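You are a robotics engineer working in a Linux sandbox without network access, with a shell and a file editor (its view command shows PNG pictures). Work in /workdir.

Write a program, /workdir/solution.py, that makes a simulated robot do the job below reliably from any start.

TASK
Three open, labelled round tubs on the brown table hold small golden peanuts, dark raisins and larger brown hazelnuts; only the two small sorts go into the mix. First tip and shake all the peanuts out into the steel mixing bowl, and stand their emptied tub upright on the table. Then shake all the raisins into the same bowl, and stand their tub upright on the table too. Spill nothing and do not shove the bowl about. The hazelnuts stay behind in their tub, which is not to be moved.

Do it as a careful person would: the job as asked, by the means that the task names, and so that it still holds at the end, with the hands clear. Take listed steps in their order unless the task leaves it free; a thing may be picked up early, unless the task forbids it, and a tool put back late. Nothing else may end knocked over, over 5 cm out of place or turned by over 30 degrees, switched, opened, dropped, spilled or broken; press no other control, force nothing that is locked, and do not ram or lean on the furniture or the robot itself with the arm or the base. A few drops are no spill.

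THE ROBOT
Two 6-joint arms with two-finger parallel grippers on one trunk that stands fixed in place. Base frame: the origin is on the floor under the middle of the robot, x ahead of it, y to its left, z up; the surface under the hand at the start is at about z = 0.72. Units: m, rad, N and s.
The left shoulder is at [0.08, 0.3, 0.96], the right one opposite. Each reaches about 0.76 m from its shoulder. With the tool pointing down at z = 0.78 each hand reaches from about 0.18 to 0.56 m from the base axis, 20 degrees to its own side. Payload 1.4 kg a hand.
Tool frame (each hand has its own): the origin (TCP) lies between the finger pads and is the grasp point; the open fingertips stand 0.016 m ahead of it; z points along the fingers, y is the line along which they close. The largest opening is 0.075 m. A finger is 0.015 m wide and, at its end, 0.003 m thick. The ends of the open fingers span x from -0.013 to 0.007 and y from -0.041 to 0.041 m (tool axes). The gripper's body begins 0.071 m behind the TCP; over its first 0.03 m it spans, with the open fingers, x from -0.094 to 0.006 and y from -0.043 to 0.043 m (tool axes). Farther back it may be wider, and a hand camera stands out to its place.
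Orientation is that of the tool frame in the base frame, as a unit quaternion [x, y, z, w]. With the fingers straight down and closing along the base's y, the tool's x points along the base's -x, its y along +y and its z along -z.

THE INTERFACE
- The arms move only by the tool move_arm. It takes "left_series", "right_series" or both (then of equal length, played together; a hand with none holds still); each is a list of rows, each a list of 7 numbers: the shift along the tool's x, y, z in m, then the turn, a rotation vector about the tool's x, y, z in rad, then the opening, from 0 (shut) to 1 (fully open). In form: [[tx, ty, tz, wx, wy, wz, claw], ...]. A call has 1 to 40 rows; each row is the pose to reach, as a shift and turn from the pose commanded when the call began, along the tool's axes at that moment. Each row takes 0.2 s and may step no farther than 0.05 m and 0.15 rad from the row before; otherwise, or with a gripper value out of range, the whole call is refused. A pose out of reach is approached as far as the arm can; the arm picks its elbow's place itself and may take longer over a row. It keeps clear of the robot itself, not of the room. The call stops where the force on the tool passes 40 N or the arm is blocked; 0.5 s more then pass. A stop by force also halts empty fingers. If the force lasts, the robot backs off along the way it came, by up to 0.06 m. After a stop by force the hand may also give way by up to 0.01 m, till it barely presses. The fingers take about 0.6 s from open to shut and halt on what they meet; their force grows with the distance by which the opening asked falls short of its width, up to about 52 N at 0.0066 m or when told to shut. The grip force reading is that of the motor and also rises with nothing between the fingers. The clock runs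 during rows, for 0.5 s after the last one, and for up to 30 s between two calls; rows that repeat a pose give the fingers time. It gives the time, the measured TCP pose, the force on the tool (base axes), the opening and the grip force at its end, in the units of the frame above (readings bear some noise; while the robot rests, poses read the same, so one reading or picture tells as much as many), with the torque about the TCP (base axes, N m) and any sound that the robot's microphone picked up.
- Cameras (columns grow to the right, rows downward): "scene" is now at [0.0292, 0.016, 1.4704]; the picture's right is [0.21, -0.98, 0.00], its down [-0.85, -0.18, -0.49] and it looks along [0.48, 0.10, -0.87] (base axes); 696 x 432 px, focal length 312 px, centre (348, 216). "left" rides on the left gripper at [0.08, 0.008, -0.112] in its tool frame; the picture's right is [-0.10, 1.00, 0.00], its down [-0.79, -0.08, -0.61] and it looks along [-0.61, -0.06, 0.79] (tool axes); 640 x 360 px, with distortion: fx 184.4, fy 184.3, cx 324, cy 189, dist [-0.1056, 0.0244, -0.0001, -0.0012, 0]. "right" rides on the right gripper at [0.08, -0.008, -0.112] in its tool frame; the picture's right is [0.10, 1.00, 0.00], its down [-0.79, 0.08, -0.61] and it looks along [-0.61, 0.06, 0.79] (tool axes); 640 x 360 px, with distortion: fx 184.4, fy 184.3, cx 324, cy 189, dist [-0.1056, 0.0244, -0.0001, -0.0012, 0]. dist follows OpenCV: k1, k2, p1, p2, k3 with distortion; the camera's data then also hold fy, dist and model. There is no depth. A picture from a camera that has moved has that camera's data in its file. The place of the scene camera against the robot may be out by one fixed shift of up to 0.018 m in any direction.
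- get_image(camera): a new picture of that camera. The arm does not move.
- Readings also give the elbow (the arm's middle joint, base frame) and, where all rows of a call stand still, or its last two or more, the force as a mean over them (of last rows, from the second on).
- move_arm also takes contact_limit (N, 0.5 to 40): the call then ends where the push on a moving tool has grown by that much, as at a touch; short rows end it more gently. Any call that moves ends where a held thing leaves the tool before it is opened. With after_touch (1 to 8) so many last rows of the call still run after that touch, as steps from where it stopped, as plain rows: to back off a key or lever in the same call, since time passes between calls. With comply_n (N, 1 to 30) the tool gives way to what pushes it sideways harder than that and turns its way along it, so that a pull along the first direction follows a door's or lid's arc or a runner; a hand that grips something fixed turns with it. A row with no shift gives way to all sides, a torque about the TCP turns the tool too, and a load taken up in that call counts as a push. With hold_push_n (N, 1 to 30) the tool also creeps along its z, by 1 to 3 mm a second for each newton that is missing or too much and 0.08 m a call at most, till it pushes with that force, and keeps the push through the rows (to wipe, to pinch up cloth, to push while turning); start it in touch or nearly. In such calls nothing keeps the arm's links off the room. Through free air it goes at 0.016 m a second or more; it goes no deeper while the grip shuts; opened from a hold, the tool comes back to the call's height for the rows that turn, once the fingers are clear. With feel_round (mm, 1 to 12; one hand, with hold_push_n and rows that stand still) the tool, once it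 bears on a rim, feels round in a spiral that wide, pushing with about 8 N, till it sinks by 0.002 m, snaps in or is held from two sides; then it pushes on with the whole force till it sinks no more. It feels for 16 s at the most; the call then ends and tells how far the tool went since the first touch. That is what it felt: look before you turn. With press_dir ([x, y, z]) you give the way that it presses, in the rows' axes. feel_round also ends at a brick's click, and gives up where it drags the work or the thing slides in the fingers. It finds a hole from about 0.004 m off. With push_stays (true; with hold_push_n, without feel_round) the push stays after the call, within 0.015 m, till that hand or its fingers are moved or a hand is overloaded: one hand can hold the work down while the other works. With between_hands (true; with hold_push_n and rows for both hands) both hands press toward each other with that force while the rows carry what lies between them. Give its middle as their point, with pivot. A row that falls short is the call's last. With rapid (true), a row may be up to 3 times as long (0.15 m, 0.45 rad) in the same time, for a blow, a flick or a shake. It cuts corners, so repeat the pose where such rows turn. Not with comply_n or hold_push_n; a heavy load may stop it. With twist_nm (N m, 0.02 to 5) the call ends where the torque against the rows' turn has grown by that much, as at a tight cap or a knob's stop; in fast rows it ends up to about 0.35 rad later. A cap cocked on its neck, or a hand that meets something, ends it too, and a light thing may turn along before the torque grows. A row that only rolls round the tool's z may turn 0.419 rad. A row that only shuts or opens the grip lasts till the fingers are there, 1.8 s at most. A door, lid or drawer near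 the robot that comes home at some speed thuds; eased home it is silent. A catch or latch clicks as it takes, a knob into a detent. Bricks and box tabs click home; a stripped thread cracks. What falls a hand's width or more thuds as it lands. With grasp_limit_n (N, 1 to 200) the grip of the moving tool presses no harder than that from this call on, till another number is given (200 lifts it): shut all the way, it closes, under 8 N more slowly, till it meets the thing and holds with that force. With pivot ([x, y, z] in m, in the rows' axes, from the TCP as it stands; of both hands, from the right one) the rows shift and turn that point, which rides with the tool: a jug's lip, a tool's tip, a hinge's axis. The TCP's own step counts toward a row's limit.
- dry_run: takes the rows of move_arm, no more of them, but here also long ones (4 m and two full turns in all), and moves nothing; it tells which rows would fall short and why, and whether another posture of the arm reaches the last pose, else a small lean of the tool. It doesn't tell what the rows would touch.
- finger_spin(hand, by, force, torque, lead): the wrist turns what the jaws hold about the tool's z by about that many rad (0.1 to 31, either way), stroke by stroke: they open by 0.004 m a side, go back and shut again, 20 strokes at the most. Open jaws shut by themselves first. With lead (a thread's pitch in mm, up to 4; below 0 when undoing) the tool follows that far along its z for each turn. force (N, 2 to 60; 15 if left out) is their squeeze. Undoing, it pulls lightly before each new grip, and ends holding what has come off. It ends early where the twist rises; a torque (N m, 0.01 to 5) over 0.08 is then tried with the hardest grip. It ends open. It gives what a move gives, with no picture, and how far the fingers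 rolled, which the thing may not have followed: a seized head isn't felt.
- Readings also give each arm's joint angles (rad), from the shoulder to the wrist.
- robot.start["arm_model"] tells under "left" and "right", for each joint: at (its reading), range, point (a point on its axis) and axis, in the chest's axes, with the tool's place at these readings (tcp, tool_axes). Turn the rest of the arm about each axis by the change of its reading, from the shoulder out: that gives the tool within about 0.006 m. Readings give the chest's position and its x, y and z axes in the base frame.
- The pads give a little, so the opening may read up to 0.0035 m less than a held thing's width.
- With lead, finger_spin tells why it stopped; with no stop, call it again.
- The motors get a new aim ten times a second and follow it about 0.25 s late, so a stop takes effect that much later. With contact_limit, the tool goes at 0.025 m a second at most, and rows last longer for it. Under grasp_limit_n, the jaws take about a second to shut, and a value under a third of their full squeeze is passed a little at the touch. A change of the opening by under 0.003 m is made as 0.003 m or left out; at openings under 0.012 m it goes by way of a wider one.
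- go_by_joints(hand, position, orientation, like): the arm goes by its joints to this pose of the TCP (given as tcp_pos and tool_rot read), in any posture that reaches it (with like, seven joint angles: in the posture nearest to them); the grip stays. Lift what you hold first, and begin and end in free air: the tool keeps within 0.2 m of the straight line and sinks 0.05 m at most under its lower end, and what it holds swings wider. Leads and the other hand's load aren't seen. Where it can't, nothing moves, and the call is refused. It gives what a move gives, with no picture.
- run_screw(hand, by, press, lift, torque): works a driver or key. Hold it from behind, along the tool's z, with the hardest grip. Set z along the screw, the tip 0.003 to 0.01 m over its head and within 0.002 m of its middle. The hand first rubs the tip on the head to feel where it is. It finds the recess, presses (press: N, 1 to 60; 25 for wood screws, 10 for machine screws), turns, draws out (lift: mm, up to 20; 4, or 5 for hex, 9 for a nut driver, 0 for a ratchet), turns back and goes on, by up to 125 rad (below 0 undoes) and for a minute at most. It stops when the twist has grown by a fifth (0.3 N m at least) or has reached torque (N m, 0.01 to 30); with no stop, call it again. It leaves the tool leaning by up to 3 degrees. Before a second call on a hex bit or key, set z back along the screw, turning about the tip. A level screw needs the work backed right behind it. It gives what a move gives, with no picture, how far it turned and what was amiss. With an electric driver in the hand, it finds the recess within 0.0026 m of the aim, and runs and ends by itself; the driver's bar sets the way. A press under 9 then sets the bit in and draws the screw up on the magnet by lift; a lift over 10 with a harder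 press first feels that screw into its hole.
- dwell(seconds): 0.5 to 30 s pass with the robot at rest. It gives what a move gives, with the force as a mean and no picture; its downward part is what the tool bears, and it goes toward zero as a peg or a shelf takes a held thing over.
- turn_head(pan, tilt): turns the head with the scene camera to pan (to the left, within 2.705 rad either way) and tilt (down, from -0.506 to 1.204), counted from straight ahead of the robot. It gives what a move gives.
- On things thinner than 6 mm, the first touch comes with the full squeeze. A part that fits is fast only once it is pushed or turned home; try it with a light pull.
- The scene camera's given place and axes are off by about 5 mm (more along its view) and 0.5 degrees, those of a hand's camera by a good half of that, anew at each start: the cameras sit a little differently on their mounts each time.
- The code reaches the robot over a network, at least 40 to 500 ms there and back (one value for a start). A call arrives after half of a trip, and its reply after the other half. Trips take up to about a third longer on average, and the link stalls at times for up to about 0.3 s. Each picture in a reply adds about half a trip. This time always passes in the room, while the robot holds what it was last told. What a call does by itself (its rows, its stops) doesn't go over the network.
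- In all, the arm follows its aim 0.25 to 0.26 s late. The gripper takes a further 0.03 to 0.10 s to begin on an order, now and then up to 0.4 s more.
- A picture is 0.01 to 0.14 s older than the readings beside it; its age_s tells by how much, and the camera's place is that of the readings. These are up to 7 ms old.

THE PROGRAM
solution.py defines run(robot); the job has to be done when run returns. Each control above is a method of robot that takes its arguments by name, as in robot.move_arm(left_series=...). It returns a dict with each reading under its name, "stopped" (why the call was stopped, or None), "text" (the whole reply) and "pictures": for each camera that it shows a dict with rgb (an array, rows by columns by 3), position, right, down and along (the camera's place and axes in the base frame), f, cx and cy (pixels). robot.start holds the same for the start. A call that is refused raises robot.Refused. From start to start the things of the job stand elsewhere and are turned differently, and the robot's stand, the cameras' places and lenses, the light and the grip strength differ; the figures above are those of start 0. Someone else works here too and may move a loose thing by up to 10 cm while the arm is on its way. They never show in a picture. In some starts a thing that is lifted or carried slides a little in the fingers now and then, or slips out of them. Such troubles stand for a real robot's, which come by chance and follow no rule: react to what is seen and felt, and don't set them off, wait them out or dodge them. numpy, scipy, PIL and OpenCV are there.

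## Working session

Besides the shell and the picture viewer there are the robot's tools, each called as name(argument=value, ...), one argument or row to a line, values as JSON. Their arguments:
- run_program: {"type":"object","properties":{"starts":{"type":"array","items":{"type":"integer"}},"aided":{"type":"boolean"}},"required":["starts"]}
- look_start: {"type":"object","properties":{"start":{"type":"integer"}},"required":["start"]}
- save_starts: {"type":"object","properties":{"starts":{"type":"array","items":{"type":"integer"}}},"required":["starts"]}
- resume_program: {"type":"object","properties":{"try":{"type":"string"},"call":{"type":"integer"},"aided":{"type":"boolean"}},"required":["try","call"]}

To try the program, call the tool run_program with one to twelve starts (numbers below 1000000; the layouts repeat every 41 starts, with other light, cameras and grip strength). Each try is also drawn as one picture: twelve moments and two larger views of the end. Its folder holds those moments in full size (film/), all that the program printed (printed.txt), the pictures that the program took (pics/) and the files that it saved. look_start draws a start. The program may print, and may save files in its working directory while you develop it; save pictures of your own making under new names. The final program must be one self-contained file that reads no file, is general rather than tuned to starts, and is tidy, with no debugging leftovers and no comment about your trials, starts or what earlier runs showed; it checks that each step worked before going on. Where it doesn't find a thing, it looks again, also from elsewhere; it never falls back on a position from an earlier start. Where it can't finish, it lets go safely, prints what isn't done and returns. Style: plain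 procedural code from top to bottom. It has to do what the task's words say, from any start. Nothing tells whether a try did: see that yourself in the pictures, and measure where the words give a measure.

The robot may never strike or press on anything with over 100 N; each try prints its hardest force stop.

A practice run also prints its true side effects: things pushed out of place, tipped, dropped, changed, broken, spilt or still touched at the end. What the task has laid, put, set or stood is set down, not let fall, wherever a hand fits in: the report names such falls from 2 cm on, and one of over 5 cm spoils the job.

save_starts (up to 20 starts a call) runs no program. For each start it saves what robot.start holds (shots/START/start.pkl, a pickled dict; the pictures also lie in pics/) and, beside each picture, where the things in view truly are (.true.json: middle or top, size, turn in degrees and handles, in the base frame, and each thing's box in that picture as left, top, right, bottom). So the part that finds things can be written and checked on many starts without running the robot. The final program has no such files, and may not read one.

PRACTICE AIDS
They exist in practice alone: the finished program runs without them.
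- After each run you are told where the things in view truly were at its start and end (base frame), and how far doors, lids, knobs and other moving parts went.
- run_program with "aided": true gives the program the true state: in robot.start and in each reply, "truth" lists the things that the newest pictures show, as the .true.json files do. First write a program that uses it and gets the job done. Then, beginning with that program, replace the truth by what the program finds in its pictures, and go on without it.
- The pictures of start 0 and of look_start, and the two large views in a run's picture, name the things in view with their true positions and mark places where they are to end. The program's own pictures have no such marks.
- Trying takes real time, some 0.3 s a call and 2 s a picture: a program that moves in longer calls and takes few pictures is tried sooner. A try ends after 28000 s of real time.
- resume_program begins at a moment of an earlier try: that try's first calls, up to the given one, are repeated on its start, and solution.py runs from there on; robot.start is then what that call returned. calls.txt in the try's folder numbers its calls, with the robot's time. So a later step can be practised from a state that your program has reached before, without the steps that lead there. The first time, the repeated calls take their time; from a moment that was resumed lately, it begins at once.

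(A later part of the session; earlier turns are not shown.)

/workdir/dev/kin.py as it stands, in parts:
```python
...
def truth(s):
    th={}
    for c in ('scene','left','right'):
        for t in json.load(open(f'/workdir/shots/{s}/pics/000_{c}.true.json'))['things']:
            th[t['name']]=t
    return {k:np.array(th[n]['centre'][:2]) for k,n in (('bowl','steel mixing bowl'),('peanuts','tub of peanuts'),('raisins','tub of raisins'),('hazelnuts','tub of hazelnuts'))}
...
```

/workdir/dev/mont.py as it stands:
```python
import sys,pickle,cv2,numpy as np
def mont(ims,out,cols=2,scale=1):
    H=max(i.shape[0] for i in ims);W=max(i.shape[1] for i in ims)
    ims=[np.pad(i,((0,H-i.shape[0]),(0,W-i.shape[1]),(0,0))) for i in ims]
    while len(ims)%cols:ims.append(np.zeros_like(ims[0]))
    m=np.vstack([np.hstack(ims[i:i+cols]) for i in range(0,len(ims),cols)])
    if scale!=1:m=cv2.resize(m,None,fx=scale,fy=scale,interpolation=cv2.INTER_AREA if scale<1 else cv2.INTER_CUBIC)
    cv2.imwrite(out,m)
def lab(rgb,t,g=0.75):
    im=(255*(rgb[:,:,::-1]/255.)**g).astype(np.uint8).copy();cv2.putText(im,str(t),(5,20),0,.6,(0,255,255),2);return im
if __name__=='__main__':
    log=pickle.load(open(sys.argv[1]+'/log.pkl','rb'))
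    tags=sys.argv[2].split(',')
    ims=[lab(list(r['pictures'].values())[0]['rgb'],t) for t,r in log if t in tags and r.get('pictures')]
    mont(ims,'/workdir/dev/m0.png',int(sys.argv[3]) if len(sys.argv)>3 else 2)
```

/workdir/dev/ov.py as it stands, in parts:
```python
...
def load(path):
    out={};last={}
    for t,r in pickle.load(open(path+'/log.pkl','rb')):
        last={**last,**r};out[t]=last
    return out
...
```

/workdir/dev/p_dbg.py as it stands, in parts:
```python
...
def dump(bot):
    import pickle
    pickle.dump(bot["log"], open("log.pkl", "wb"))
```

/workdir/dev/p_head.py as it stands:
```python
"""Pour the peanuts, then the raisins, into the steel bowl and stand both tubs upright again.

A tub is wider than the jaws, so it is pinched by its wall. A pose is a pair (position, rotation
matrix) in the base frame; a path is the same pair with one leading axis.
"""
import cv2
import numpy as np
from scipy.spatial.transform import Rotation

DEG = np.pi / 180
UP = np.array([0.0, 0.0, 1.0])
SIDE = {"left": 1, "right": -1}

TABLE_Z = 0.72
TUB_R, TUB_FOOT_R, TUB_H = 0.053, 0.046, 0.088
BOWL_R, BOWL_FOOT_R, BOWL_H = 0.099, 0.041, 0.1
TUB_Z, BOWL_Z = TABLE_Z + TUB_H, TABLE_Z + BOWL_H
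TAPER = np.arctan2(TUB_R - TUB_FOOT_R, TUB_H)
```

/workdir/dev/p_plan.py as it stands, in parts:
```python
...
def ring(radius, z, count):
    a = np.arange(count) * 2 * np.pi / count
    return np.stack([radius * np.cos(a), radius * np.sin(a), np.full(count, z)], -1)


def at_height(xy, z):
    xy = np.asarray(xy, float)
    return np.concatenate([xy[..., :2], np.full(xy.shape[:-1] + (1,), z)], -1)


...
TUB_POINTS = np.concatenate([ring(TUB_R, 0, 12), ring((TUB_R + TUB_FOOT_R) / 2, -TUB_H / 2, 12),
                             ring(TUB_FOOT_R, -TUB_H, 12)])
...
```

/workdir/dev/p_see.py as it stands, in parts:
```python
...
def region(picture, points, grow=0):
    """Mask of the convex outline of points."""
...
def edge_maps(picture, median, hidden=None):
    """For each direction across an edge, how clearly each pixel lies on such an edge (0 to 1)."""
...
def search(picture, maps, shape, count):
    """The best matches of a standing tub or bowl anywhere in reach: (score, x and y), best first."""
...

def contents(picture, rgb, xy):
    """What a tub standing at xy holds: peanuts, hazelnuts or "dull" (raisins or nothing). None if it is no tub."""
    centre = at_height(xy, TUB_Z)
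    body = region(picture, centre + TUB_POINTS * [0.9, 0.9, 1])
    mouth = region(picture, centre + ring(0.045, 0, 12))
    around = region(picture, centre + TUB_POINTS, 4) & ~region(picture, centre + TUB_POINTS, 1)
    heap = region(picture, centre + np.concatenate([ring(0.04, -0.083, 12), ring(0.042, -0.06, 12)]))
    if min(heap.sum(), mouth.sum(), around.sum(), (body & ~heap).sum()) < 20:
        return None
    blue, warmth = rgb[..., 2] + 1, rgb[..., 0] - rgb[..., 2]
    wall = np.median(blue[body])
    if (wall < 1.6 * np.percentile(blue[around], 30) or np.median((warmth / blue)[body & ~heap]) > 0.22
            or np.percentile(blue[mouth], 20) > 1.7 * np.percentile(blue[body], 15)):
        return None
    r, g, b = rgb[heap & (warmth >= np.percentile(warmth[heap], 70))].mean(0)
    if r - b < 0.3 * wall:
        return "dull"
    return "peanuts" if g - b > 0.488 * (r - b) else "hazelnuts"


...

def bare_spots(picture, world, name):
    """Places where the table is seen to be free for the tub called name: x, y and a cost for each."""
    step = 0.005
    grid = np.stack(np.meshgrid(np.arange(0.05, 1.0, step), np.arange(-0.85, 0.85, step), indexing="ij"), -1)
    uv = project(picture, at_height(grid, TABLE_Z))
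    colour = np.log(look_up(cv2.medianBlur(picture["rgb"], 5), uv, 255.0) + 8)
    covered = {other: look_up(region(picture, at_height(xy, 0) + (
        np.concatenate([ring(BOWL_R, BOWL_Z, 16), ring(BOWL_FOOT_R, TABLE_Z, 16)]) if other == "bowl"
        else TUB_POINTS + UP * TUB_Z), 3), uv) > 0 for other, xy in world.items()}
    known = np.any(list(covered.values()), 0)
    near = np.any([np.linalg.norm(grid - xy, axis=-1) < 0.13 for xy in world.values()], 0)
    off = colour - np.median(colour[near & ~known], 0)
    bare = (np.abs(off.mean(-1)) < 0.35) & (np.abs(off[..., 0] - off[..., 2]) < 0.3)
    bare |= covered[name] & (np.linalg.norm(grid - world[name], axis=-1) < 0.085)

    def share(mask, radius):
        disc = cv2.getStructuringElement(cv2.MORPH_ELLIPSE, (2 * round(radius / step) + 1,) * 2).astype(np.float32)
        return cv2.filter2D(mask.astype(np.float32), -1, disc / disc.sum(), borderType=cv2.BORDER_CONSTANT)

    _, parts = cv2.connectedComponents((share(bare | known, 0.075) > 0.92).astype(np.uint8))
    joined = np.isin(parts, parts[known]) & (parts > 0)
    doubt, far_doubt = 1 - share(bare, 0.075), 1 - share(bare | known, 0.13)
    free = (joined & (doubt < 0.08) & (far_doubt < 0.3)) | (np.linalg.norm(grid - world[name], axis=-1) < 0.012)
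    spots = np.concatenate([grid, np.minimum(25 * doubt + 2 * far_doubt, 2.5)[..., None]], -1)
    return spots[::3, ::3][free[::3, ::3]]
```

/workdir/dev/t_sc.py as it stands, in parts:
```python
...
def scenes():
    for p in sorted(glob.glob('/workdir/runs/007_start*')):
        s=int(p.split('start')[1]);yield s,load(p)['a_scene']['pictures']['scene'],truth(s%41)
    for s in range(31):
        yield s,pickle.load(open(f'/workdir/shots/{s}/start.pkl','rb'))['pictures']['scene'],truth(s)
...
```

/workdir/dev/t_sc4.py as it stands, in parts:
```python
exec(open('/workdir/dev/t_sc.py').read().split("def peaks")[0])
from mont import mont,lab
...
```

View /workdir/start0/pics/000_scene.png

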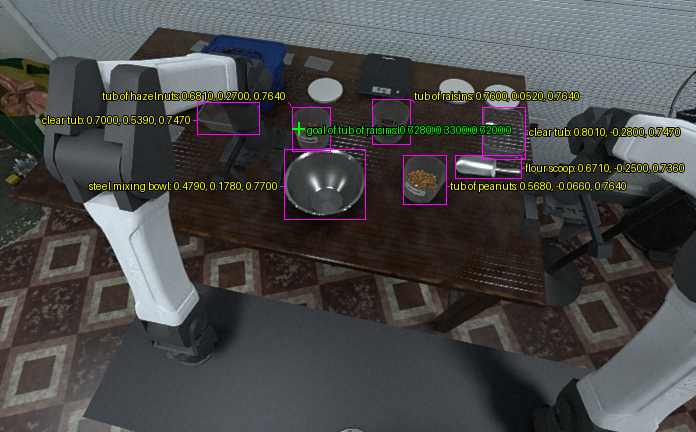

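```bash
cd /workdir; python3 - <<'E'
import json
for s in (0,1,2,3):
    d=json.load(open(f'shots/{s}/pics/000_scene.true.json'))
    print(s,[k for k in d])
    for t in d['things']:
        if 'goal' in t['name'] or 'table' in t['name'] or 'tub of' in t['name'] or 'bowl' in t['name']: print('  ',t)
    for k in d:
        if k!='things': print('  ',k,str(d[k])[:600])
E
cat dev/t_sc.py | head -40; cat runs/009_start4/printed.txt; cat runs/009_start0/printed.txt
```

```text
0 ['time_s', 'things']
   {'name': 'tub of peanuts', 'centre': [0.568, -0.066, 0.764], 'size': [0.109, 0.106, 0.088], 'yaw': -114.0, 'tilt': 0, 'foot_top_z': [0.72, 0.808], 'box': [403, 155, 446, 204]}
   {'name': 'steel mixing bowl', 'centre': [0.479, 0.178, 0.77], 'size': [0.2, 0.197, 0.1], 'yaw': 1.0, 'tilt': 0, 'foot_top_z': [0.72, 0.82], 'box': [284, 149, 365, 219]}
   {'name': 'brown table', 'top': [0.728, 0.33, 0.72], 'size': [1.42, 0.815], 'yaw': -90.0}
   {'name': 'tub of raisins', 'centre': [0.76, 0.052, 0.764], 'size': [0.109, 0.106, 0.088], 'yaw': -73.0, 'tilt': 0, 'foot_top_z': [0.72, 0.808], 'box': [372, 99, 410, 144]}
   {'name': 'tub of hazelnuts', 'centre': [0.681, 0.27, 0.764], 'size': [0.109, 0.106, 0.088], 'yaw': -90.0, 'tilt': 0, 'foot_top_z': [0.72, 0.808], 'box': [292, 107, 330, 151]}
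   time_s 0.0
1 ['time_s', 'things']
   {'name': 'tub of peanuts', 'centre': [0.5, -0.145, 0.764], 'size': [0.109, 0.106, 0.088], 'yaw': 136.0, 'tilt': 0, 'foot_top_z': [0.72, 0.808], 'box': [382, 164, 428, 215]}
   {'name': 'steel mixing bowl', 'centre': [0.437, 0.194, 0.77], 'size': [0.2, 0.197, 0.1], 'yaw': 21.0, 'tilt': 0, 'foot_top_z': [0.72, 0.82], 'box': [213, 167, 303, 245]}
   {'name': 'brown table', 'top': [0.728, 0.38, 0.72], 'size': [1.42, 0.815], 'yaw': -90.0}
   {'name': 'tub of raisins', 'centre': [0.67, 0.142, 0.764], 'size': [0.109, 0.106, 0.088], 'yaw': -173.0, 'tilt': 0, 'foot_top_z': [0.72, 0.808], 'box': [269, 115, 310, 163]}
   {'name': 'tub of hazelnuts', 'centre': [0.649, 0.32, 0.764], 'size': [0.109, 0.106, 0.088], 'yaw': -90.0, 'tilt': 0, 'foot_top_z': [0.72, 0.808], 'box': [199, 121, 247, 171]}
   time_s 0.0
2 ['time_s', 'things']
   {'name': 'tub of peanuts', 'centre': [0.528, -0.075, 0.764], 'size': [0.109, 0.106, 0.088], 'yaw': -15.0, 'tilt': 0, 'foot_top_z': [0.72, 0.808], 'box': [356, 164, 399, 214]}
   {'name': 'steel mixing bowl', 'centre': [0.365, 0.217, 0.77], 'size': [0.2, 0.197, 0.1], 'yaw': -37.0, 'tilt': 0, 'foot_top_z': [0.72, 0.82], 'box': [204, 198, 295, 279]}
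   {'name': 'brown table', 'top': [0.678, 0.33, 0.72], 'size': [1.42, 0.815], 'yaw': -90.0}
   {'name': 'tub of raisins', 'centre': [0.684, 0.132, 0.764], 'size': [0.109, 0.106, 0.088], 'yaw': 147.0, 'tilt': 0, 'foot_top_z': [0.72, 0.808], 'box': [281, 121, 320, 168]}
   {'name': 'tub of hazelnuts', 'centre': [0.68, 0.318, 0.764], 'size': [0.109, 0.106, 0.088], 'yaw': -90.0, 'tilt': 0, 'foot_top_z': [0.72, 0.808], 'box': [213, 123, 258, 169]}
   time_s 0.0
3 ['time_s', 'things']
   {'name': 'tub of peanuts', 'centre': [0.612, -0.08, 0.764], 'size': [0.109, 0.106, 0.088], 'yaw': -90.0, 'tilt': 0, 'foot_top_z': [0.72, 0.808], 'box': [295, 176, 335, 223]}
   {'name': 'steel mixing bowl', 'centre': [0.405, 0.06, 0.77], 'size': [0.2, 0.197, 0.1], 'yaw': 158.0, 'tilt': 0, 'foot_top_z': [0.72, 0.82], 'box': [227, 230, 317, 311]}
   {'name': 'brown table', 'top': [0.728, 0.33, 0.72], 'size': [1.42, 0.815], 'yaw': -90.0}
   {'name': 'tub of raisins', 'centre': [0.745, 0.027, 0.764], 'size': [0.109, 0.106, 0.088], 'yaw': -6.0, 'tilt': 0, 'foot_top_z': [0.72, 0.808], 'box': [251, 152, 290, 196]}
   {'name': 'tub of hazelnuts', 'centre': [0.694, 0.27, 0.764], 'size': [0.109, 0.106, 0.088], 'yaw': -90.0, 'tilt': 0, 'foot_top_z': [0.72, 0.808], 'box': [161, 179, 210, 226]}
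   time_s 0.0
exec(open('/workdir/dev/p_head.py').read()+open('/workdir/dev/p_plan.py').read()+open('/workdir/dev/p_see.py').read())
import sys,time,pickle,glob
sys.path.insert(0,'/workdir/dev')
from ov import load
from kin import truth
np.set_printoptions(precision=3,suppress=True,linewidth=200)
def scenes():
    for p in sorted(glob.glob('/workdir/runs/007_start*')):
        s=int(p.split('start')[1]);yield s,load(p)['a_scene']['pictures']['scene'],truth(s%41)
    for s in range(31):
        yield s,pickle.load(open(f'/workdir/shots/{s}/start.pkl','rb'))['pictures']['scene'],truth(s)
def peaks(picture,maps,shape,count):
    z=BOWL_Z if shape=='bowl' else TUB_Z
    grid=np.stack(np.meshgrid(np.arange(.1,.95,.008),np.arange(-.75,.75,.008),indexing='ij'),-1)
    sc=edge_score(picture,widen(maps,2),shape,at_height(grid,z),UP).astype(np.float32)
    top=np.argwhere(sc==cv2.dilate(sc,np.ones((9,9),np.uint8)))
    top=top[np.argsort(-sc[tuple(top.T)])[:count]]
    out=[]
    fine=np.stack(np.meshgrid(*[np.linspace(-.012,.012,13)]*2,np.linspace(-.02,.02,5)),-1).reshape(-1,3)
    m=widen(maps,1)
    for i in top:
        c=at_height(grid[tuple(i)],z);ray=(c-picture['position']);ray/=-ray[2]
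        cs=c+fine*[1,1,0]+fine[:,2:]*ray
        s=edge_score(picture,m,shape,cs,UP);k=s.argmax()
        out.append((s[k],c+fine[k]*[1,1,0]))
    return sorted(out,key=lambda o:-o[0])
if __name__=='__main__':
  for s,pic,w in scenes():
    t=time.time()
    maps=edge_maps(pic,3)
    o=f'{s:2d} '
    for shape,n in (('bowl',6),('tub',20)):
        P=peaks(pic,maps,shape,n)
        for sc,c in P[:2 if shape=='bowl' else 6]:
            k=[k for k in w if np.linalg.norm(w[k]-c[:2])<.04]
            o+=f"{k[0][:3] if k else '---'} {sc:.2f} "
            if k and k[0] in('bowl',) and shape=='bowl':o+=str(((c[:2]-w[k[0]])*1000).round().astype(int))
        o+='| '
    print(o,f'{time.time()-t:.1f}')
peanuts left -1 slant 54 tip 8 heading 300 1.6
  STOPPED 34.2 stopped in row 6 (left hand): the held thing left the tool; the commanded pose is now the measured one
  place [ 0.62 -0.04] 3.4
Not done: the tub of raisins or the bowl was not found
peanuts left 1 slant 54 tip 0 heading 348 1.5
  place [0.57 0.41] 5.6
raisins left 1 slant 54 tip 36 heading 30 3.8
  place [ 0.53 -0.08] 0.7
```

```bash
cd /workdir; python3 - <<'E'
import pickle,glob
for r in sorted(glob.glob('runs/00[89]_start*')):
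    for e in pickle.load(open(r+'/log.pkl','rb')):
        if 'goal' in e:
            k=[k for k in e['reading'] if 'reach' in k]
            if k: print(r[5:],e['reading']['t'],k[0][:20],str(e['reading'][k[0]])[:230])
E
python3 dev/rv.py 009_start1 | tail -22; python3 dev/rv.py 009_start4 | sed -n 12,26p;  python3 dev/rv.py 009_start26 | grep -B6 -A3 "held thing"
python3 dev/rv.py 009_start5,009_start22 lift,over,half,shaken,back,left hand 4 .6
```

```text
008_start14 139.9 left hand out of rea row 5 (row 5: joint 6 at its end (1 is at the shoulder); short by 0.013 m and 0.017 rad)
008_start14 166.7 left hand out of rea row 1 (row 1: the arm can't take that pose from this posture; short by 0.004 m and 0.0 rad)
008_start2 103.4 left hand out of rea row 4 (row 4: the arm can't take that pose from this posture; short by 0.024 m and 0.0 rad)
008_start2 198.0 left hand out of rea row 4 (row 4: joint 4 at its end (1 is at the shoulder); short by 0.009 m and 0.0 rad)
008_start3 52.3 right hand out of re row 1 (row 1: joint 6 at its end (1 is at the shoulder); short by 0.024 m and 0.035 rad)
009_start0 50.8 left hand out of rea row 35 (row 35: joint 6 at its end (1 is at the shoulder); short by 0.002 m and 0.07 rad)
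009_start0 51.9 left hand out of rea row 2 (row 2: joint 6 at its end (1 is at the shoulder); short by 0.009 m and 0.07 rad)
009_start0 52.7 left hand out of rea row 1 (row 1: joint 6 at its end (1 is at the shoulder); short by 0.006 m and 0.07 rad)
009_start0 53.6 left hand out of rea row 1 (row 1: joint 6 at its end (1 is at the shoulder); short by 0.005 m and 0.07 rad)
009_start0 59.2 left hand out of rea row 1 (row 1: joint 6 at its end (1 is at the shoulder); short by 0.005 m and 0.087 rad)
009_start0 165.0 left hand out of rea row 3 (row 3: the arm can't take that pose from this posture; short by 0.016 m and 0.0 rad)
009_start1 63.9 left hand out of rea row 1 (row 1: joint 6 at its end (1 is at the shoulder); short by 0.013 m and 0.017 rad)
009_start1 157.2 left hand out of rea row 33 (row 33: joint 6 at its end (1 is at the shoulder); short by 0.002 m and 0.052 rad)
009_start1 159.0 left hand out of rea row 2 (row 2: joint 6 at its end (1 is at the shoulder); short by 0.007 m and 0.052 rad)
009_start1 160.0 left hand out of rea row 1 (row 1: joint 6 at its end (1 is at the shoulder); short by 0.004 m and 0.052 rad)
009_start1 166.8 left hand out of rea row 1 (row 1: joint 6 at its end (1 is at the shoulder); short by 0.003 m and 0.07 rad)
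009_start12 78.2 left hand out of rea row 2 (row 2: joint 6 at its end (1 is at the shoulder); short by 0.011 m and 0.105 rad)
009_start16 0.8 left hand out of rea row 1 (row 1: the arm would meet the robot's body; short by 0.025 m and 0.0 rad)
009_start16 3.0 right hand out of re row 1 (row 1: the arm would meet the robot's body; short by 0.026 m and 0.0 rad)
009_start16 82.4 right hand out of re row 4 (row 4: joint 4 at its end (1 is at the shoulder); short by 0.018 m and 0.0 rad)
009_start16 131.4 right hand out of re row 35 (row 35: joint 4 at its end (1 is at the shoulder); short by 0.005 m and 0.07 rad)
009_start16 132.5 right hand out of re row 1 (row 1: joint 4 at its end (1 is at the shoulder); short by 0.004 m and 0.017 rad)
009_start16 133.3 right hand out of re row 1 (row 1: joint 4 at its end (1 is at the shoulder); short by 0.009 m and 0.052 rad)
009_start16 134.1 right hand out of re row 1 (row 1: joint 4 at its end (1 is at the shoulder); short by 0.009 m and 0.052 rad)
009_start16 140.0 right hand out of re row 1 (row 1: joint 4 at its end (1 is at the shoulder); short by 0.019 m and 0.035 rad)
009_start19 83.3 left hand out of rea row 3 (row 3: the arm can't take that pose from this posture; short by 0.029 m and 0.0 rad)
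009_start19 167.3 left hand out of rea row 4 (row 4: joint 4 at its end (1 is at the shoulder); short by 0.012 m and 0.0 rad)
009_start22 109.0 left hand out of rea row 4 (row 4: the arm can't take that pose from this posture; short by 0.01 m and 0.0 rad)
009_start5 110.5 left hand out of rea row 4 (row 4: the arm can't take that pose from this posture; short by 0.009 m and 0.0 rad)
       == in s0.39 inhand [-5 52 -7] ax [-0.79  0.26 -0.56] dguess [ 5 -3  1] true rai tilt 0 z[0.72, 0.808] err [ 4 -5 -8] seen tilt 2
 125.8 move l dp[ 3 -1  1] dR[ 0 -1  0] F[-3  0  1] gap 0.0137 0.0 
 127.0 move l dp[-1  0  0] dR[0 0 0] F[-6  1  2] gap 0.0113 4.2 
 128.7 move l dp[-1  0 -1] dR[0 0 0] F[-5  1  2] gap 0.0086 51.7 
       == shut true rai tilt 11 z[0.716, 0.828]
 130.7 move l dp[ -8   2 -24] dR[1 3 0] F[ 6  0 -4] gap 0.0086 51.8 
 132.1 move l dp[-3  1 -2] dR[0 1 0] F[ 4  0 -3] gap 0.0086 51.6 
       == lift s0.36 inhand [-10  51 -14] ax [-0.79  0.12 -0.6 ] dguess [2 0 1] true rai tilt 10 z[0.74, 0.851] err [ 5 -2 -7] seen tilt 6
 136.3 move l dp[-4  0 17] dR[ 0 -2  0] F[-8  2 -1] gap 0.0074 47.9 
 137.5 move l dp[0 0 1] dR[0 0 0] F[-3  0  0] gap 0.0074 47.6 
 142.5 move l dp[ 3 -2 -6] dR[-1 -1 -1] F[-4  5 -2] gap 0.0066 42.6 
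       == over s0.33 inhand [ -9  48 -12] ax [-0.72  0.06 -0.69] dguess [ 2 -2 -2] true rai tilt 7 z[0.839, 0.943] err [ 6  6 -1] seen tilt 7
 148.2 move l dp[-1  1 -6] dR[3 1 0] F[ 4 -1  0] gap 0.0066 42.9 
       == half s0.50 inhand [-10  50 -14] ax [-0.71  0.08 -0.7 ] dguess [-1  2  0] true rai tilt 53 z[0.839, 0.997] err [ 3  6 -2] seen tilt 52
 157.2 move l dp[ 2 -9 12] dR[ 4 -2  0] F[-3  0  2] gap 0.0051 36.0 
       == tipped true rai tilt 119 z[0.853, 1.003]
 159.0 move l dp[ 1 -3  5] dR[ 3 -1  0] F[-1  1  2] gap 0.0051 35.9 
 160.0 move l dp[ 0 -2  4] dR[3 0 0] F[-3 -1  1] gap 0.0051 35.6 
 163.9 move l dp[ 1  8 -6] dR[0 1 0] F[ 6  2 -4] gap 0.0043 31.9 
       == shaken s0.39 inhand [-11  52  -9] ax [-0.63  0.07 -0.77] dguess [ 0 -5 -3] true rai tilt 118 z[0.848, 1.0] err [10  2 -7] seen tilt 119
 166.8 move l dp[ 23 122   0] dR[-117   22    5] F[-2 -1 -2] gap 0.0043 31.5 
       == back s0.42 inhand [-12  53  -8] ax [-0.64  0.07 -0.77] dguess [ 1 -1 -1] true rai tilt 118 z[0.851, 1.004] err [11  2 -8] seen tilt 120
  20.2 move l dp[ 0 -2 14] dR[-1 -1  0] F[-8  6  3] gap 0.064 0.0 
  21.2 move l dp[ 0 -1  0] dR[0 0 0] F[-6  4  2] gap 0.064 0.0 
       == in s0.39 inhand [ -4  52 -13] ax [-0.75  0.22 -0.63] dguess [ 1  2 -4] true pea tilt 0 z[0.72, 0.808] err [  1 -10  14] seen tilt 4
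  25.4 move l dp[ 3 -1  2] dR[0 0 0] F[-1  1  1] gap 0.0141 0.1 
  26.6 move l dp[-1 -1 -1] dR[0 0 0] F[0 1 2] gap 0.0084 21.0 
  27.6 move l dp[0 0 0] dR[0 0 0] F[-1  1  2] gap 0.0084 21.8 
       == shut true pea tilt 5 z[0.717, 0.819]
  29.2 move l dp[ -6   3 -26] dR[1 2 0] F[ 6 -4 -4] gap 0.0084 21.5 
  30.4 move l dp[ -6   4 -10] dR[1 2 0] F[ 7 -4 -6] gap 0.0084 21.3 
  31.5 move l dp[-3  3 -5] dR[1 1 0] F[ 4 -2 -5] gap 0.0084 21.1 
       == lift s0.40 inhand [ -6  50 -19] ax [-0.71  0.1  -0.7 ] dguess [-2  6  0] true pea tilt 4 z[0.738, 0.837] err [-1 -8 19] seen tilt 10
  34.2 move l dp[ 8 -5 -7] dR[-2 -4  0] F[-2  0 -2] gap 0.0 43.9 stopped in row 6 (left hand): the held thing left the tool; the commanded pose is now the measured one
  35.2 move l dp[ 0  2 -3] dR[0 0 0] F[-8  5 -3] gap 0.0 44.0 
  40.1 move l dp[-2 -4  3] dR[0 0 0] F[-2  2 -1] gap 0.0 43.9 
       == over s0.28 inhand [11 69  9] ax [-0.75  0.3  -0.59] dguess [ -4  24 -30] true pea tilt 0 z[0.72, 0.808] err [-187  198  109] seen tilt 13
  28.4 move l dp[ -6   2 -14] dR[1 2 0] F[0 0 0] gap 0.0055 51.3 
       == shut true pea tilt 41 z[0.702, 0.863]
  29.9 move l dp[ -4   2 -25] dR[0 1 0] F[ 9 -3 -6] gap 0.0055 50.7 
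  31.0 move l dp[ -6   4 -12] dR[1 2 0] F[ 4 -1 -5] gap 0.0055 51.1 
  32.0 move l dp[-3  1 -7] dR[1 1 0] F[ 5 -2 -4] gap 0.0055 51.3 
       == lift s0.36 inhand [ -6 -49   2] ax [-0.8  -0.03 -0.6 ] dguess [13 -6 -9] true pea tilt 40 z[0.72, 0.88] err [10 -3 10] seen tilt 42
  40.9 move l dp[ 84 -91  18] dR[-43 -18 -11] F[0 0 0] gap 0.0 39.6 stopped in row 7 (left hand): the held thing left the tool; the commanded pose is now the measured one
  43.6 move l dp[ 5 -3  9] dR[-1 -1  0] F[0 0 2] gap 0.0 39.2 
       == down s0.21 inhand [  6 -48  31] ax [-0.89  0.03 -0.45] dguess [ 15   6 -28] true pea tilt 0 z[0.72, 0.808] err [-70  79   4] seen tilt 11
  45.8 move l dp[ -5   3 -15] dR[1 2 0] F[ 4 -4 -2] gap 0.0 39.0 
```

View /workdir/dev/m0.png

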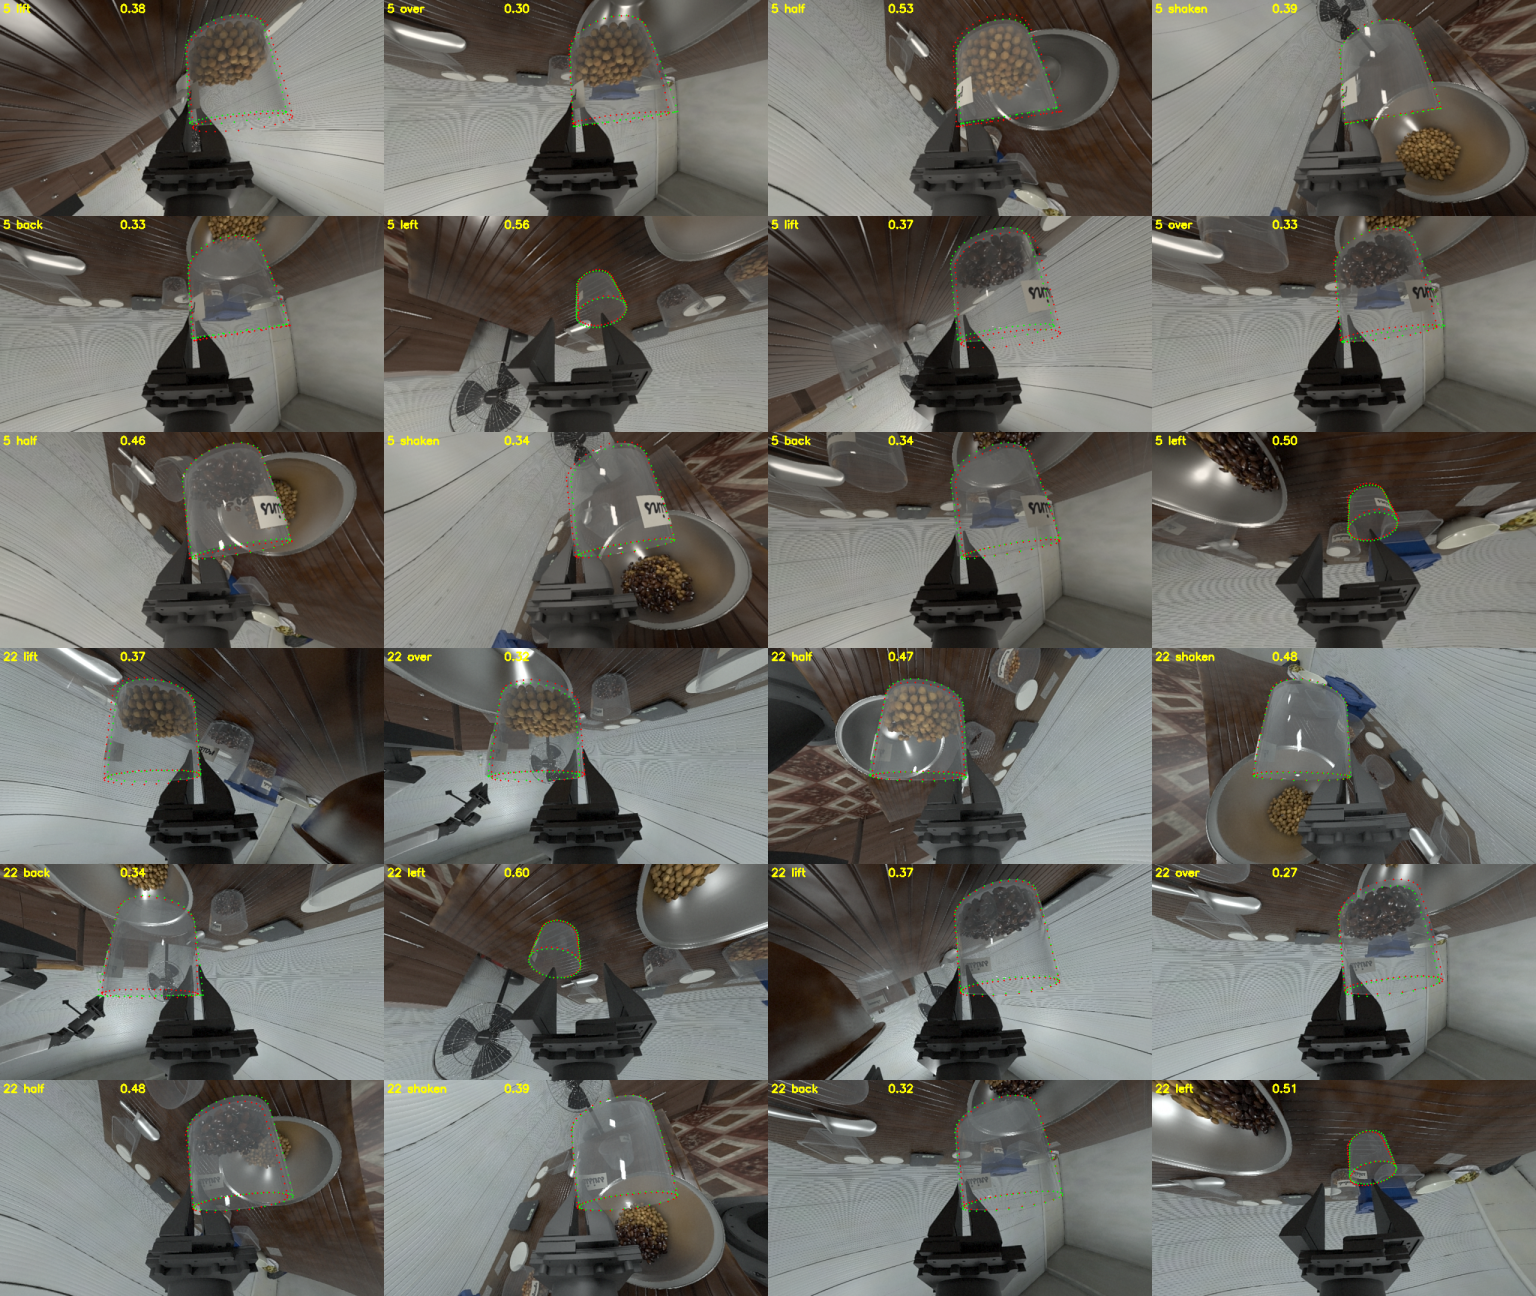

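```bash
cd /workdir; cp -r dev dev_v1; cat > dev/t_nm.py <<'E'
exec(open('/workdir/dev/t_sc.py').read().split("def peaks")[0])
def more():
    for p in sorted(glob.glob('/workdir/runs/00[89]_start*')):
        s=int(p.split('start')[1]);em=set();cur=None
        for e in pickle.load(open(p+'/log.pkl','rb')):
            if e['tag']=='tipped':
                T=[t for t in e['truth'] if t['name'].startswith('tub of') and t['tilt']>100]
                if T: em.add(T[0]['name'][7:])
            if 'picture' in e and e['camera']=='scene' and e['tag'] in('survey','look','over'):
                w={('bowl' if 'bowl' in t['name'] else t['name'][7:]):np.array(t['centre'][:2]) for t in e['truth'] if (t['name'].startswith('tub of') or 'mixing' in t['name']) and t['tilt']<3 and t['foot_top_z'][0]<.725}
                yield f"{s}{e['tag']}",e['picture'],w,set(em)
if __name__=='__main__':
    D=[]
    for s,pic,w,em in [(str(s),p,w,set()) for s,p,w in scenes()]+list(more()):
        maps=edge_maps(pic,3)
        D.append((s,pic,w,em,search(pic,maps,'bowl',5),search(pic,maps,'tub',20)))
    pickle.dump(D,open('/workdir/dev/nm.pkl','wb'));print(len(D))
E
time python3 dev/t_nm.py
cat > dev/t_nm2.py <<'E'
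exec(open('/workdir/dev/t_sc.py').read().split("def peaks")[0])
D=pickle.load(open('/workdir/dev/nm.pkl','rb'))
def feats(picture,xy):
    centre = at_height(xy, TUB_Z)
    body = region(picture, centre + TUB_POINTS * [0.9, 0.9, 1])
    mouth = region(picture, centre + ring(0.045, 0, 12))
    around = region(picture, centre + TUB_POINTS, 4) & ~region(picture, centre + TUB_POINTS, 1)
    heap = region(picture, centre + np.concatenate([ring(0.04, -0.083, 12), ring(0.042, -0.06, 12)]))
    floor = region(picture, centre + ring(0.036, -0.065, 12))
    if min(floor.sum(), mouth.sum(), around.sum(), (body & ~heap).sum()) < 20: return None
    raw=picture['rgb']+1.0
    wall=np.median(raw[body&~heap],0)
    x=raw/wall;blue=raw[...,2];warmth=x[...,0]-x[...,2]
    r,g,b=x[heap&(warmth>=np.percentile(warmth[heap],70))].mean(0)
    dark=np.percentile(cv2.GaussianBlur(x[...,1],(0,0),.8)[floor],10)
    return [np.median(blue[body])/np.percentile(blue[around],30),wall[0]/wall[2],np.percentile(blue[mouth],20)/np.percentile(blue[body],15),r-b,(g-b)/max(r-b,.01),dark]
if __name__=='__main__':
  G={}
  for s,pic,w,em,B,T in D:
    clear=s[-1].isdigit() and int(s)>40 or s.endswith('survey')
    k='bowl ok' if 'bowl' in w and np.linalg.norm(B[0][1]-w['bowl'])<.04 else 'bowl false'
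    G.setdefault((clear,k),[]).append([B[0][0]]*7)
    used=[]
    for sc,xy in T:
        if sc<.5 or any(np.linalg.norm(xy-u)<.09 for u in used) or 'bowl' in w and np.linalg.norm(xy-w['bowl'])<.13:continue
        f=feats(pic,xy)
        if f is None:continue
        t=[n for n in w if np.linalg.norm(w[n]-xy)<.04]
        if t:used.append(xy)
        k=('empty' if t[0] in em else t[0]) if t else 'false'
        if k=='false' and not(f[0]>1.55 and f[1]<1.4 and f[2]<1.7):continue
        if k=='false' and sc>.55:print(s,xy,np.round([sc]+f,2))
        G.setdefault((clear,k),[]).append([sc]+f)
  print('score contrast wallwarm mouth gold hue dark')
  for k in sorted(G):
    a=np.array(G[k]);print(k,len(a));print(np.percentile(a,[0,10,90,100],axis=0).round(2))
E
python3 dev/t_nm2.py
```

```text
131
53 [ 0.236 -0.076] [0.56 2.05 1.26 1.06 0.15 0.4  0.64]
55 [ 0.47 -0.53] [0.58 3.55 1.26 1.06 0.19 0.22 0.58]
65 [ 0.472 -0.514] [0.58 3.21 1.36 1.05 0.18 0.24 0.53]
4 [ 0.244 -0.078] [0.55 1.92 1.38 1.05 0.17 0.35 0.58]
9 [ 0.228 -0.222] [0.58 1.91 1.34 1.   0.03 0.3  0.76]
28 [ 0.23  -0.078] [0.55 1.88 1.38 1.   0.15 0.64 0.71]
14survey [0.784 0.332] [0.68 3.2  1.13 1.   0.5  0.51 1.03]
14survey [ 0.258 -0.074] [0.57 1.96 1.28 1.   0.2  0.33 0.45]
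14look [ 0.258 -0.074] [0.58 2.04 1.28 1.   0.22 0.31 0.44]
14look [ 0.466 -0.544] [0.57 3.45 1.39 1.06 0.22 0.35 0.66]
14over [ 0.258 -0.074] [0.57 1.98 1.28 1.   0.2  0.32 0.45]
14survey [0.784 0.332] [0.68 3.2  1.15 1.03 0.48 0.48 1.03]
14survey [ 0.258 -0.074] [0.57 2.   1.28 1.   0.2  0.33 0.45]
14look [ 0.258 -0.074] [0.58 1.96 1.26 1.   0.21 0.3  0.44]
14over [ 0.258 -0.074] [0.57 1.98 1.28 1.   0.2  0.32 0.44]
14survey [0.784 0.332] [0.68 3.2  1.13 1.03 0.51 0.51 1.04]
14survey [ 0.258 -0.074] [0.57 1.93 1.28 1.   0.2  0.33 0.45]
2survey [0.694 0.33 ] [0.71 4.18 1.13 1.05 0.65 0.52 0.97]
2survey [0.696 0.334] [0.71 4.18 1.13 1.05 0.66 0.52 0.98]
2survey [0.696 0.334] [0.71 4.18 1.13 1.08 0.68 0.52 1.01]
3survey [0.73  0.272] [0.7  3.07 1.12 1.03 0.63 0.49 0.95]
3look [0.73  0.272] [0.7  3.07 1.12 1.03 0.62 0.49 0.95]
3survey [0.73  0.272] [0.7  3.07 1.12 1.03 0.62 0.5  0.96]
3over [0.73  0.272] [0.69 3.07 1.12 1.03 0.62 0.49 0.96]
3survey [0.73  0.272] [0.68 2.59 1.11 1.03 0.61 0.52 0.95]
8survey [0.778 0.336] [0.6  3.09 1.01 1.   0.35 0.4  0.63]
8survey [0.778 0.336] [0.6  3.12 1.06 1.   0.32 0.42 0.65]
8survey [ 0.436 -0.506] [0.55 3.7  1.36 1.   0.18 0.23 0.54]
8survey [0.778 0.336] [0.59 3.12 1.05 1.   0.33 0.39 0.65]
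0survey [0.696 0.274] [0.67 2.25 1.04 1.01 0.59 0.53 0.95]
0survey [0.696 0.274] [0.66 2.35 1.04 1.   0.59 0.52 0.96]
0survey [0.696 0.274] [0.67 2.25 1.02 1.02 0.61 0.5  0.94]
1survey [0.672 0.33 ] [0.71 2.76 1.23 1.02 0.66 0.54 1.02]
1survey [0.672 0.33 ] [0.71 2.76 1.23 1.05 0.66 0.54 1.02]
12survey [0.74  0.246] [0.58 2.08 1.06 1.02 0.54 0.51 1.04]
16survey [ 0.632 -0.256] [0.72 2.58 1.08 0.98 0.62 0.5  0.8 ]
16look [ 0.632 -0.256] [0.7  2.27 1.1  0.98 0.67 0.52 0.93]
16survey [ 0.632 -0.256] [0.71 2.5  1.08 0.98 0.63 0.49 0.81]
16survey [ 0.626 -0.244] [ 0.71  2.36  1.08  1.   -0.02  0.48  0.95]
19survey [0.806 0.344] [0.67 3.47 1.14 1.02 0.52 0.51 1.04]
19over [ 0.472 -0.542] [0.55 3.21 1.4  1.   0.21 0.27 0.6 ]
19survey [0.806 0.344] [0.67 3.4  1.12 1.   0.54 0.51 1.03]
19survey [0.806 0.344] [0.68 3.4  1.14 1.02 0.53 0.47 1.  ]
22survey [0.802 0.392] [0.69 3.2  1.15 1.05 0.48 0.52 1.01]
22survey [0.798 0.388] [0.69 3.13 1.15 1.05 0.44 0.46 1.  ]
22survey [0.802 0.392] [0.68 3.2  1.13 1.03 0.49 0.49 1.  ]
24survey [0.8   0.388] [0.68 3.69 1.13 1.02 0.56 0.51 1.07]
24survey [0.794 0.384] [0.67 3.69 1.13 1.   0.55 0.52 1.  ]
26survey [0.596 0.236] [0.7  2.61 1.09 0.94 0.62 0.52 0.9 ]
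26survey [0.596 0.236] [0.7  2.59 1.08 0.93 0.63 0.51 0.87]
26survey [0.596 0.236] [0.7  2.59 1.09 0.96 0.62 0.52 0.87]
26survey [0.482 0.18 ] [0.75 2.42 1.04 1.   0.02 1.12 0.84]
4survey [0.76  0.296] [0.66 2.89 1.1  0.98 0.52 0.51 1.  ]
4survey [0.756 0.294] [0.66 2.74 1.12 1.   0.47 0.51 0.99]
5survey [0.746 0.34 ] [0.69 3.62 1.15 1.05 0.56 0.51 1.  ]
5survey [0.746 0.34 ] [0.7  3.62 1.15 1.03 0.57 0.46 0.97]
5survey [0.746 0.34 ] [0.69 4.27 1.17 1.03 0.54 0.52 1.  ]
score contrast wallwarm mouth gold hue dark
(False, 'bowl false') 8
[[0.52 0.52 0.52 0.52 0.52 0.52 0.52]
 [0.52 0.52 0.52 0.52 0.52 0.52 0.52]
 [0.58 0.58 0.58 0.58 0.58 0.58 0.58]
 [0.58 0.58 0.58 0.58 0.58 0.58 0.58]]
(False, 'bowl ok') 73
[[0.58 0.58 0.58 0.58 0.58 0.58 0.58]
 [0.64 0.64 0.64 0.64 0.64 0.64 0.64]
 [0.79 0.79 0.79 0.79 0.79 0.79 0.79]
 [0.8  0.8  0.8  0.8  0.8  0.8  0.8 ]]
(False, 'empty') 19
[[ 0.58  2.16  0.96  1.   -0.03 -0.25  0.82]
 [ 0.67  2.34  1.05  1.   -0.02  0.11  0.83]
 [ 0.75  2.7   1.16  1.02  0.05  1.43  0.99]
 [ 0.76  2.85  1.22  1.02  0.07  2.35  1.01]]
(False, 'false') 74
[[ 0.5   1.57  0.95  0.9  -0.03 -3.11  0.34]
 [ 0.51  1.67  1.12  1.    0.03  0.18  0.44]
 [ 0.57  3.43  1.39  1.06  0.61  0.49  0.95]
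 [ 0.7   5.33  1.4   1.21  1.04  0.64  2.1 ]]
(False, 'hazelnuts') 49
[[0.5  1.31 0.94 0.78 0.12 0.3  0.28]
 [0.58 2.45 1.05 0.96 0.35 0.46 0.6 ]
 [0.71 3.7  1.19 1.14 0.62 0.54 1.02]
 [0.74 4.2  1.26 2.   0.68 0.55 1.15]]
(False, 'peanuts') 46
[[0.51 2.08 1.   0.9  0.5  0.53 0.52]
 [0.56 2.34 1.05 0.95 0.57 0.58 0.76]
 [0.76 3.29 1.21 1.05 0.93 0.65 1.17]
 [0.76 3.54 1.3  1.08 1.09 0.67 1.2 ]]
(False, 'raisins') 56
[[ 0.53  1.76  1.    0.89  0.   -0.35  0.4 ]
 [ 0.61  2.1   1.03  1.    0.03 -0.05  0.49]
 [ 0.74  2.78  1.16  1.1   0.11  0.38  0.69]
 [ 0.74  3.    1.23  2.29  0.21  0.43  0.76]]
(True, 'bowl ok') 50
[[0.73 0.73 0.73 0.73 0.73 0.73 0.73]
 [0.75 0.75 0.75 0.75 0.75 0.75 0.75]
 [0.8  0.8  0.8  0.8  0.8  0.8  0.8 ]
 [0.81 0.81 0.81 0.81 0.81 0.81 0.81]]
(True, 'empty') 29
[[ 0.68  2.29  0.98  0.96 -0.04 -3.29  0.8 ]
 [ 0.69  2.36  1.02  0.98 -0.03 -0.83  0.84]
 [ 0.75  2.93  1.15  1.    0.04  2.01  1.  ]
 [ 0.76  3.18  1.22  1.02  0.07  2.18  1.07]]
(True, 'false') 80
[[ 0.5   1.62  0.9   0.91 -0.02  0.12  0.41]
 [ 0.51  1.82  1.06  1.    0.1   0.27  0.46]
 [ 0.71  3.62  1.36  1.05  0.63  0.52  1.03]
 [ 0.75  4.27  1.39  1.55  1.01  1.12  2.07]]
(True, 'hazelnuts') 12
[[0.6  2.35 0.96 0.9  0.35 0.46 0.64]
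 [0.63 2.67 1.   0.98 0.49 0.47 0.9 ]
 [0.7  3.38 1.19 1.08 0.64 0.51 1.06]
 [0.73 3.5  1.22 1.11 0.64 0.53 1.08]]
(True, 'peanuts') 29
[[0.58 2.28 0.98 0.95 0.71 0.61 1.05]
 [0.68 2.35 1.06 0.97 0.76 0.61 1.08]
 [0.74 2.86 1.21 1.05 1.01 0.66 1.21]
 [0.75 3.25 1.38 1.1  1.02 0.69 1.26]]
(True, 'raisins') 42
[[ 0.62  2.06  0.96  1.   -0.01 -1.95  0.45]
 [ 0.66  2.15  1.04  1.02  0.03 -0.08  0.47]
 [ 0.74  2.88  1.16  1.1   0.09  0.39  0.7 ]
 [ 0.74  2.93  1.22  1.12  0.12  0.55  0.78]]
real	4m39.803s
user	4m8.588s
sys	0m21.915s
```

```bash
cd /workdir; python3 - <<'E'
s=open('dev/p_see.py').read()
a=s.index('def contents(');b=s.index('def bare_spots(')
s=s[:a]+'''def mismatch(picture, xy):
    """How unlike a tub of each sort, or an empty one, the thing standing at xy looks. None if it is no tub."""
    centre = at_height(xy, TUB_Z)
    body = region(picture, centre + TUB_POINTS * [0.9, 0.9, 1])
    mouth = region(picture, centre + ring(0.045, 0, 12))
    around = region(picture, centre + TUB_POINTS, 4) & ~region(picture, centre + TUB_POINTS, 1)
    heap = region(picture, centre + np.concatenate([ring(0.04, -0.083, 12), ring(0.042, -0.06, 12)]))
    middle = region(picture, centre + ring(0.036, -0.065, 12))
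    if min(middle.sum(), mouth.sum(), around.sum(), (body & ~heap).sum()) < 20:
        return None
    rgb = picture["rgb"] + 1.0
    blue = rgb[..., 2]
    if (np.median(blue[body]) < 1.6 * np.percentile(blue[around], 30)
            or np.percentile(blue[mouth], 20) > 1.7 * np.percentile(blue[body], 15)):
        return None
    # The milky wall serves as the white against which the contents' colour is judged.
    wall = np.median(rgb[body & ~heap], 0)
    rgb /= wall
    warmth = rgb[..., 0] - rgb[..., 2]
    r, g, b = rgb[heap & (warmth >= np.percentile(warmth[heap], 70))].mean(0)
    gold, yellow = r - b, (g - b) / max(r - b, 0.01)
    light = np.percentile(cv2.GaussianBlur(rgb[..., 1], (0, 0), 0.8)[middle], 10)
    tinted = (wall[0] / wall[2] - 1.22) / 0.08
    faults = {"peanuts": [(0.55 - gold) / 0.08, (0.6 - yellow) / 0.025],
              "hazelnuts": [(0.33 - gold) / 0.05, (yellow - 0.53) / 0.025],
              "raisins": [(gold - 0.12) / 0.06, (light - 0.72) / 0.07, tinted],
              "empty": [(gold - 0.08) / 0.06, (0.82 - light) / 0.07, tinted]}
    return {kind: np.maximum(values, 0).sum() for kind, values in faults.items()}


def find_things(picture, names, places, poured, hidden=None):
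    """Which of the bowl and the tubs in names a picture shows, and where: x and y by name.

    places holds where things last stood, and poured the names of the tubs that may be empty.
    """
    maps = edge_maps(picture, 3, hidden)
    score, bowl = search(picture, maps, "bowl", 5)[0]
    found = {"bowl": bowl} if score > 0.63 else {}
    tubs, taken, costs = [], [], [name for name in names if name != "bowl"]
    names, costs = costs, []
    for score, xy in search(picture, maps, "tub", 20):
        if any(np.linalg.norm(xy - other) < 0.09 for other in tubs) or (found and np.linalg.norm(xy - bowl) < 0.13):
            continue
        unlike = mismatch(picture, xy)
        if unlike:
            tubs.append(xy)
            costs.append([min(unlike[name], unlike["empty"] if name in poured else np.inf)
                          + max(0.66 - score, 0) / 0.06
                          + (10 * np.linalg.norm(xy - places[name]) - 0.7 if name in places else 0)
                          for name in names])
    costs = np.array(costs + [[2.2] * len(names)] * len(names))
    for i, j in zip(*linear_sum_assignment(costs)):
        if i < len(tubs):
            found[names[j]] = tubs[i]
    return found


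'''+s[b:]
s=s.replace('''    tubs, taken, costs = [], [], [name for name in names if name != "bowl"]
    names, costs = costs, []
''','''    tubs, costs = [], []
''').replace('''Which of the bowl and the tubs in names a picture shows, and where: x and y by name.''','''Where a picture shows the bowl and the tubs in names: x and y by name, for those that it does show.''')
open('dev/p_see.py','w').write(s)
s=open('dev/p_head.py').read()
s=s.replace("import cv2\nimport numpy as np\n","import re\n\nimport cv2\nimport numpy as np\nfrom scipy.optimize import linear_sum_assignment\n")
open('dev/p_head.py','w').write(s)
E
cat > dev/t_nm3.py <<'E'
exec(open('/workdir/dev/t_sc.py').read().split("def peaks")[0])
import re
D=pickle.load(open('/workdir/dev/nm.pkl','rb'))
edge_maps=lambda *a:None
rng=np.random.default_rng(0)
for mode in ('first','known','moved'):
  n=0;miss=[];wrong=[]
  for s,pic,w,em,B,T in D:
    search=lambda p,m,shape,c:B if shape=='bowl' else T
    t0=truth(int(re.match(r'\d+',s)[0])%41)
    if mode=='first' and (em or s.endswith(('look','over'))):continue
    w={'hazelnuts':t0['hazelnuts'],'bowl':t0['bowl'],**w}
    if not em:w.setdefault('raisins',t0['raisins'])
    names=[k for k in('peanuts','raisins','hazelnuts') if k in w]
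    pl={} if mode=='first' else dict(w)
    if mode=='moved':
        k=rng.choice(names);a=rng.uniform(0,7);pl[k]=pl[k]+.1*np.array([np.cos(a),np.sin(a)])
    f=find_things(pic,names,pl,em);n+=1
    miss+=[f'{s}:{k[:3]}' for k in w if k not in f and (s.endswith('survey') or s.isdigit() and int(s)>40)]
    wrong+=[f'{s}:{k[:3]}{f[k].round(2)}' for k in f if np.linalg.norm(f[k]-w[k])>.035]
  print(mode,n,'miss',miss,'WRONG',wrong)
E
python3 dev/t_nm3.py
```

```text
first 60 miss [] WRONG ['19:haz[0.81 0.35]', '3survey:rai[0.78 0.02]', '3survey:haz[0.73 0.27]', '4survey:rai[0.78 0.12]', '4survey:rai[0.78 0.12]']
known 131 miss [] WRONG ['19:haz[0.81 0.35]', '3survey:rai[0.78 0.02]', '3survey:haz[0.73 0.27]', '3look:rai[0.78 0.02]', '3look:haz[0.73 0.27]', '3over:haz[0.73 0.27]', '3over:rai[0.78 0.03]', '3survey:rai[0.78 0.02]', '3survey:haz[0.73 0.27]', '3look:rai[0.78 0.02]', '3over:haz[0.73 0.27]', '3survey:haz[0.73 0.27]', '19look:haz[0.81 0.34]', '26survey:haz[0.48 0.18]', '4survey:rai[0.78 0.12]', '4survey:rai[0.78 0.12]']
moved 131 miss [] WRONG ['19:haz[0.81 0.35]', '3survey:rai[0.78 0.02]', '3survey:haz[0.73 0.27]', '3look:rai[0.78 0.02]', '3look:haz[0.73 0.27]', '3over:haz[0.73 0.27]', '3over:rai[0.78 0.03]', '3survey:rai[0.78 0.02]', '3survey:haz[0.73 0.27]', '3look:rai[0.78 0.02]', '3over:haz[0.73 0.27]', '3survey:haz[0.73 0.27]', '19look:haz[0.81 0.34]', '26survey:haz[0.48 0.18]', '4survey:rai[0.78 0.12]', '4survey:rai[0.78 0.12]']
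```

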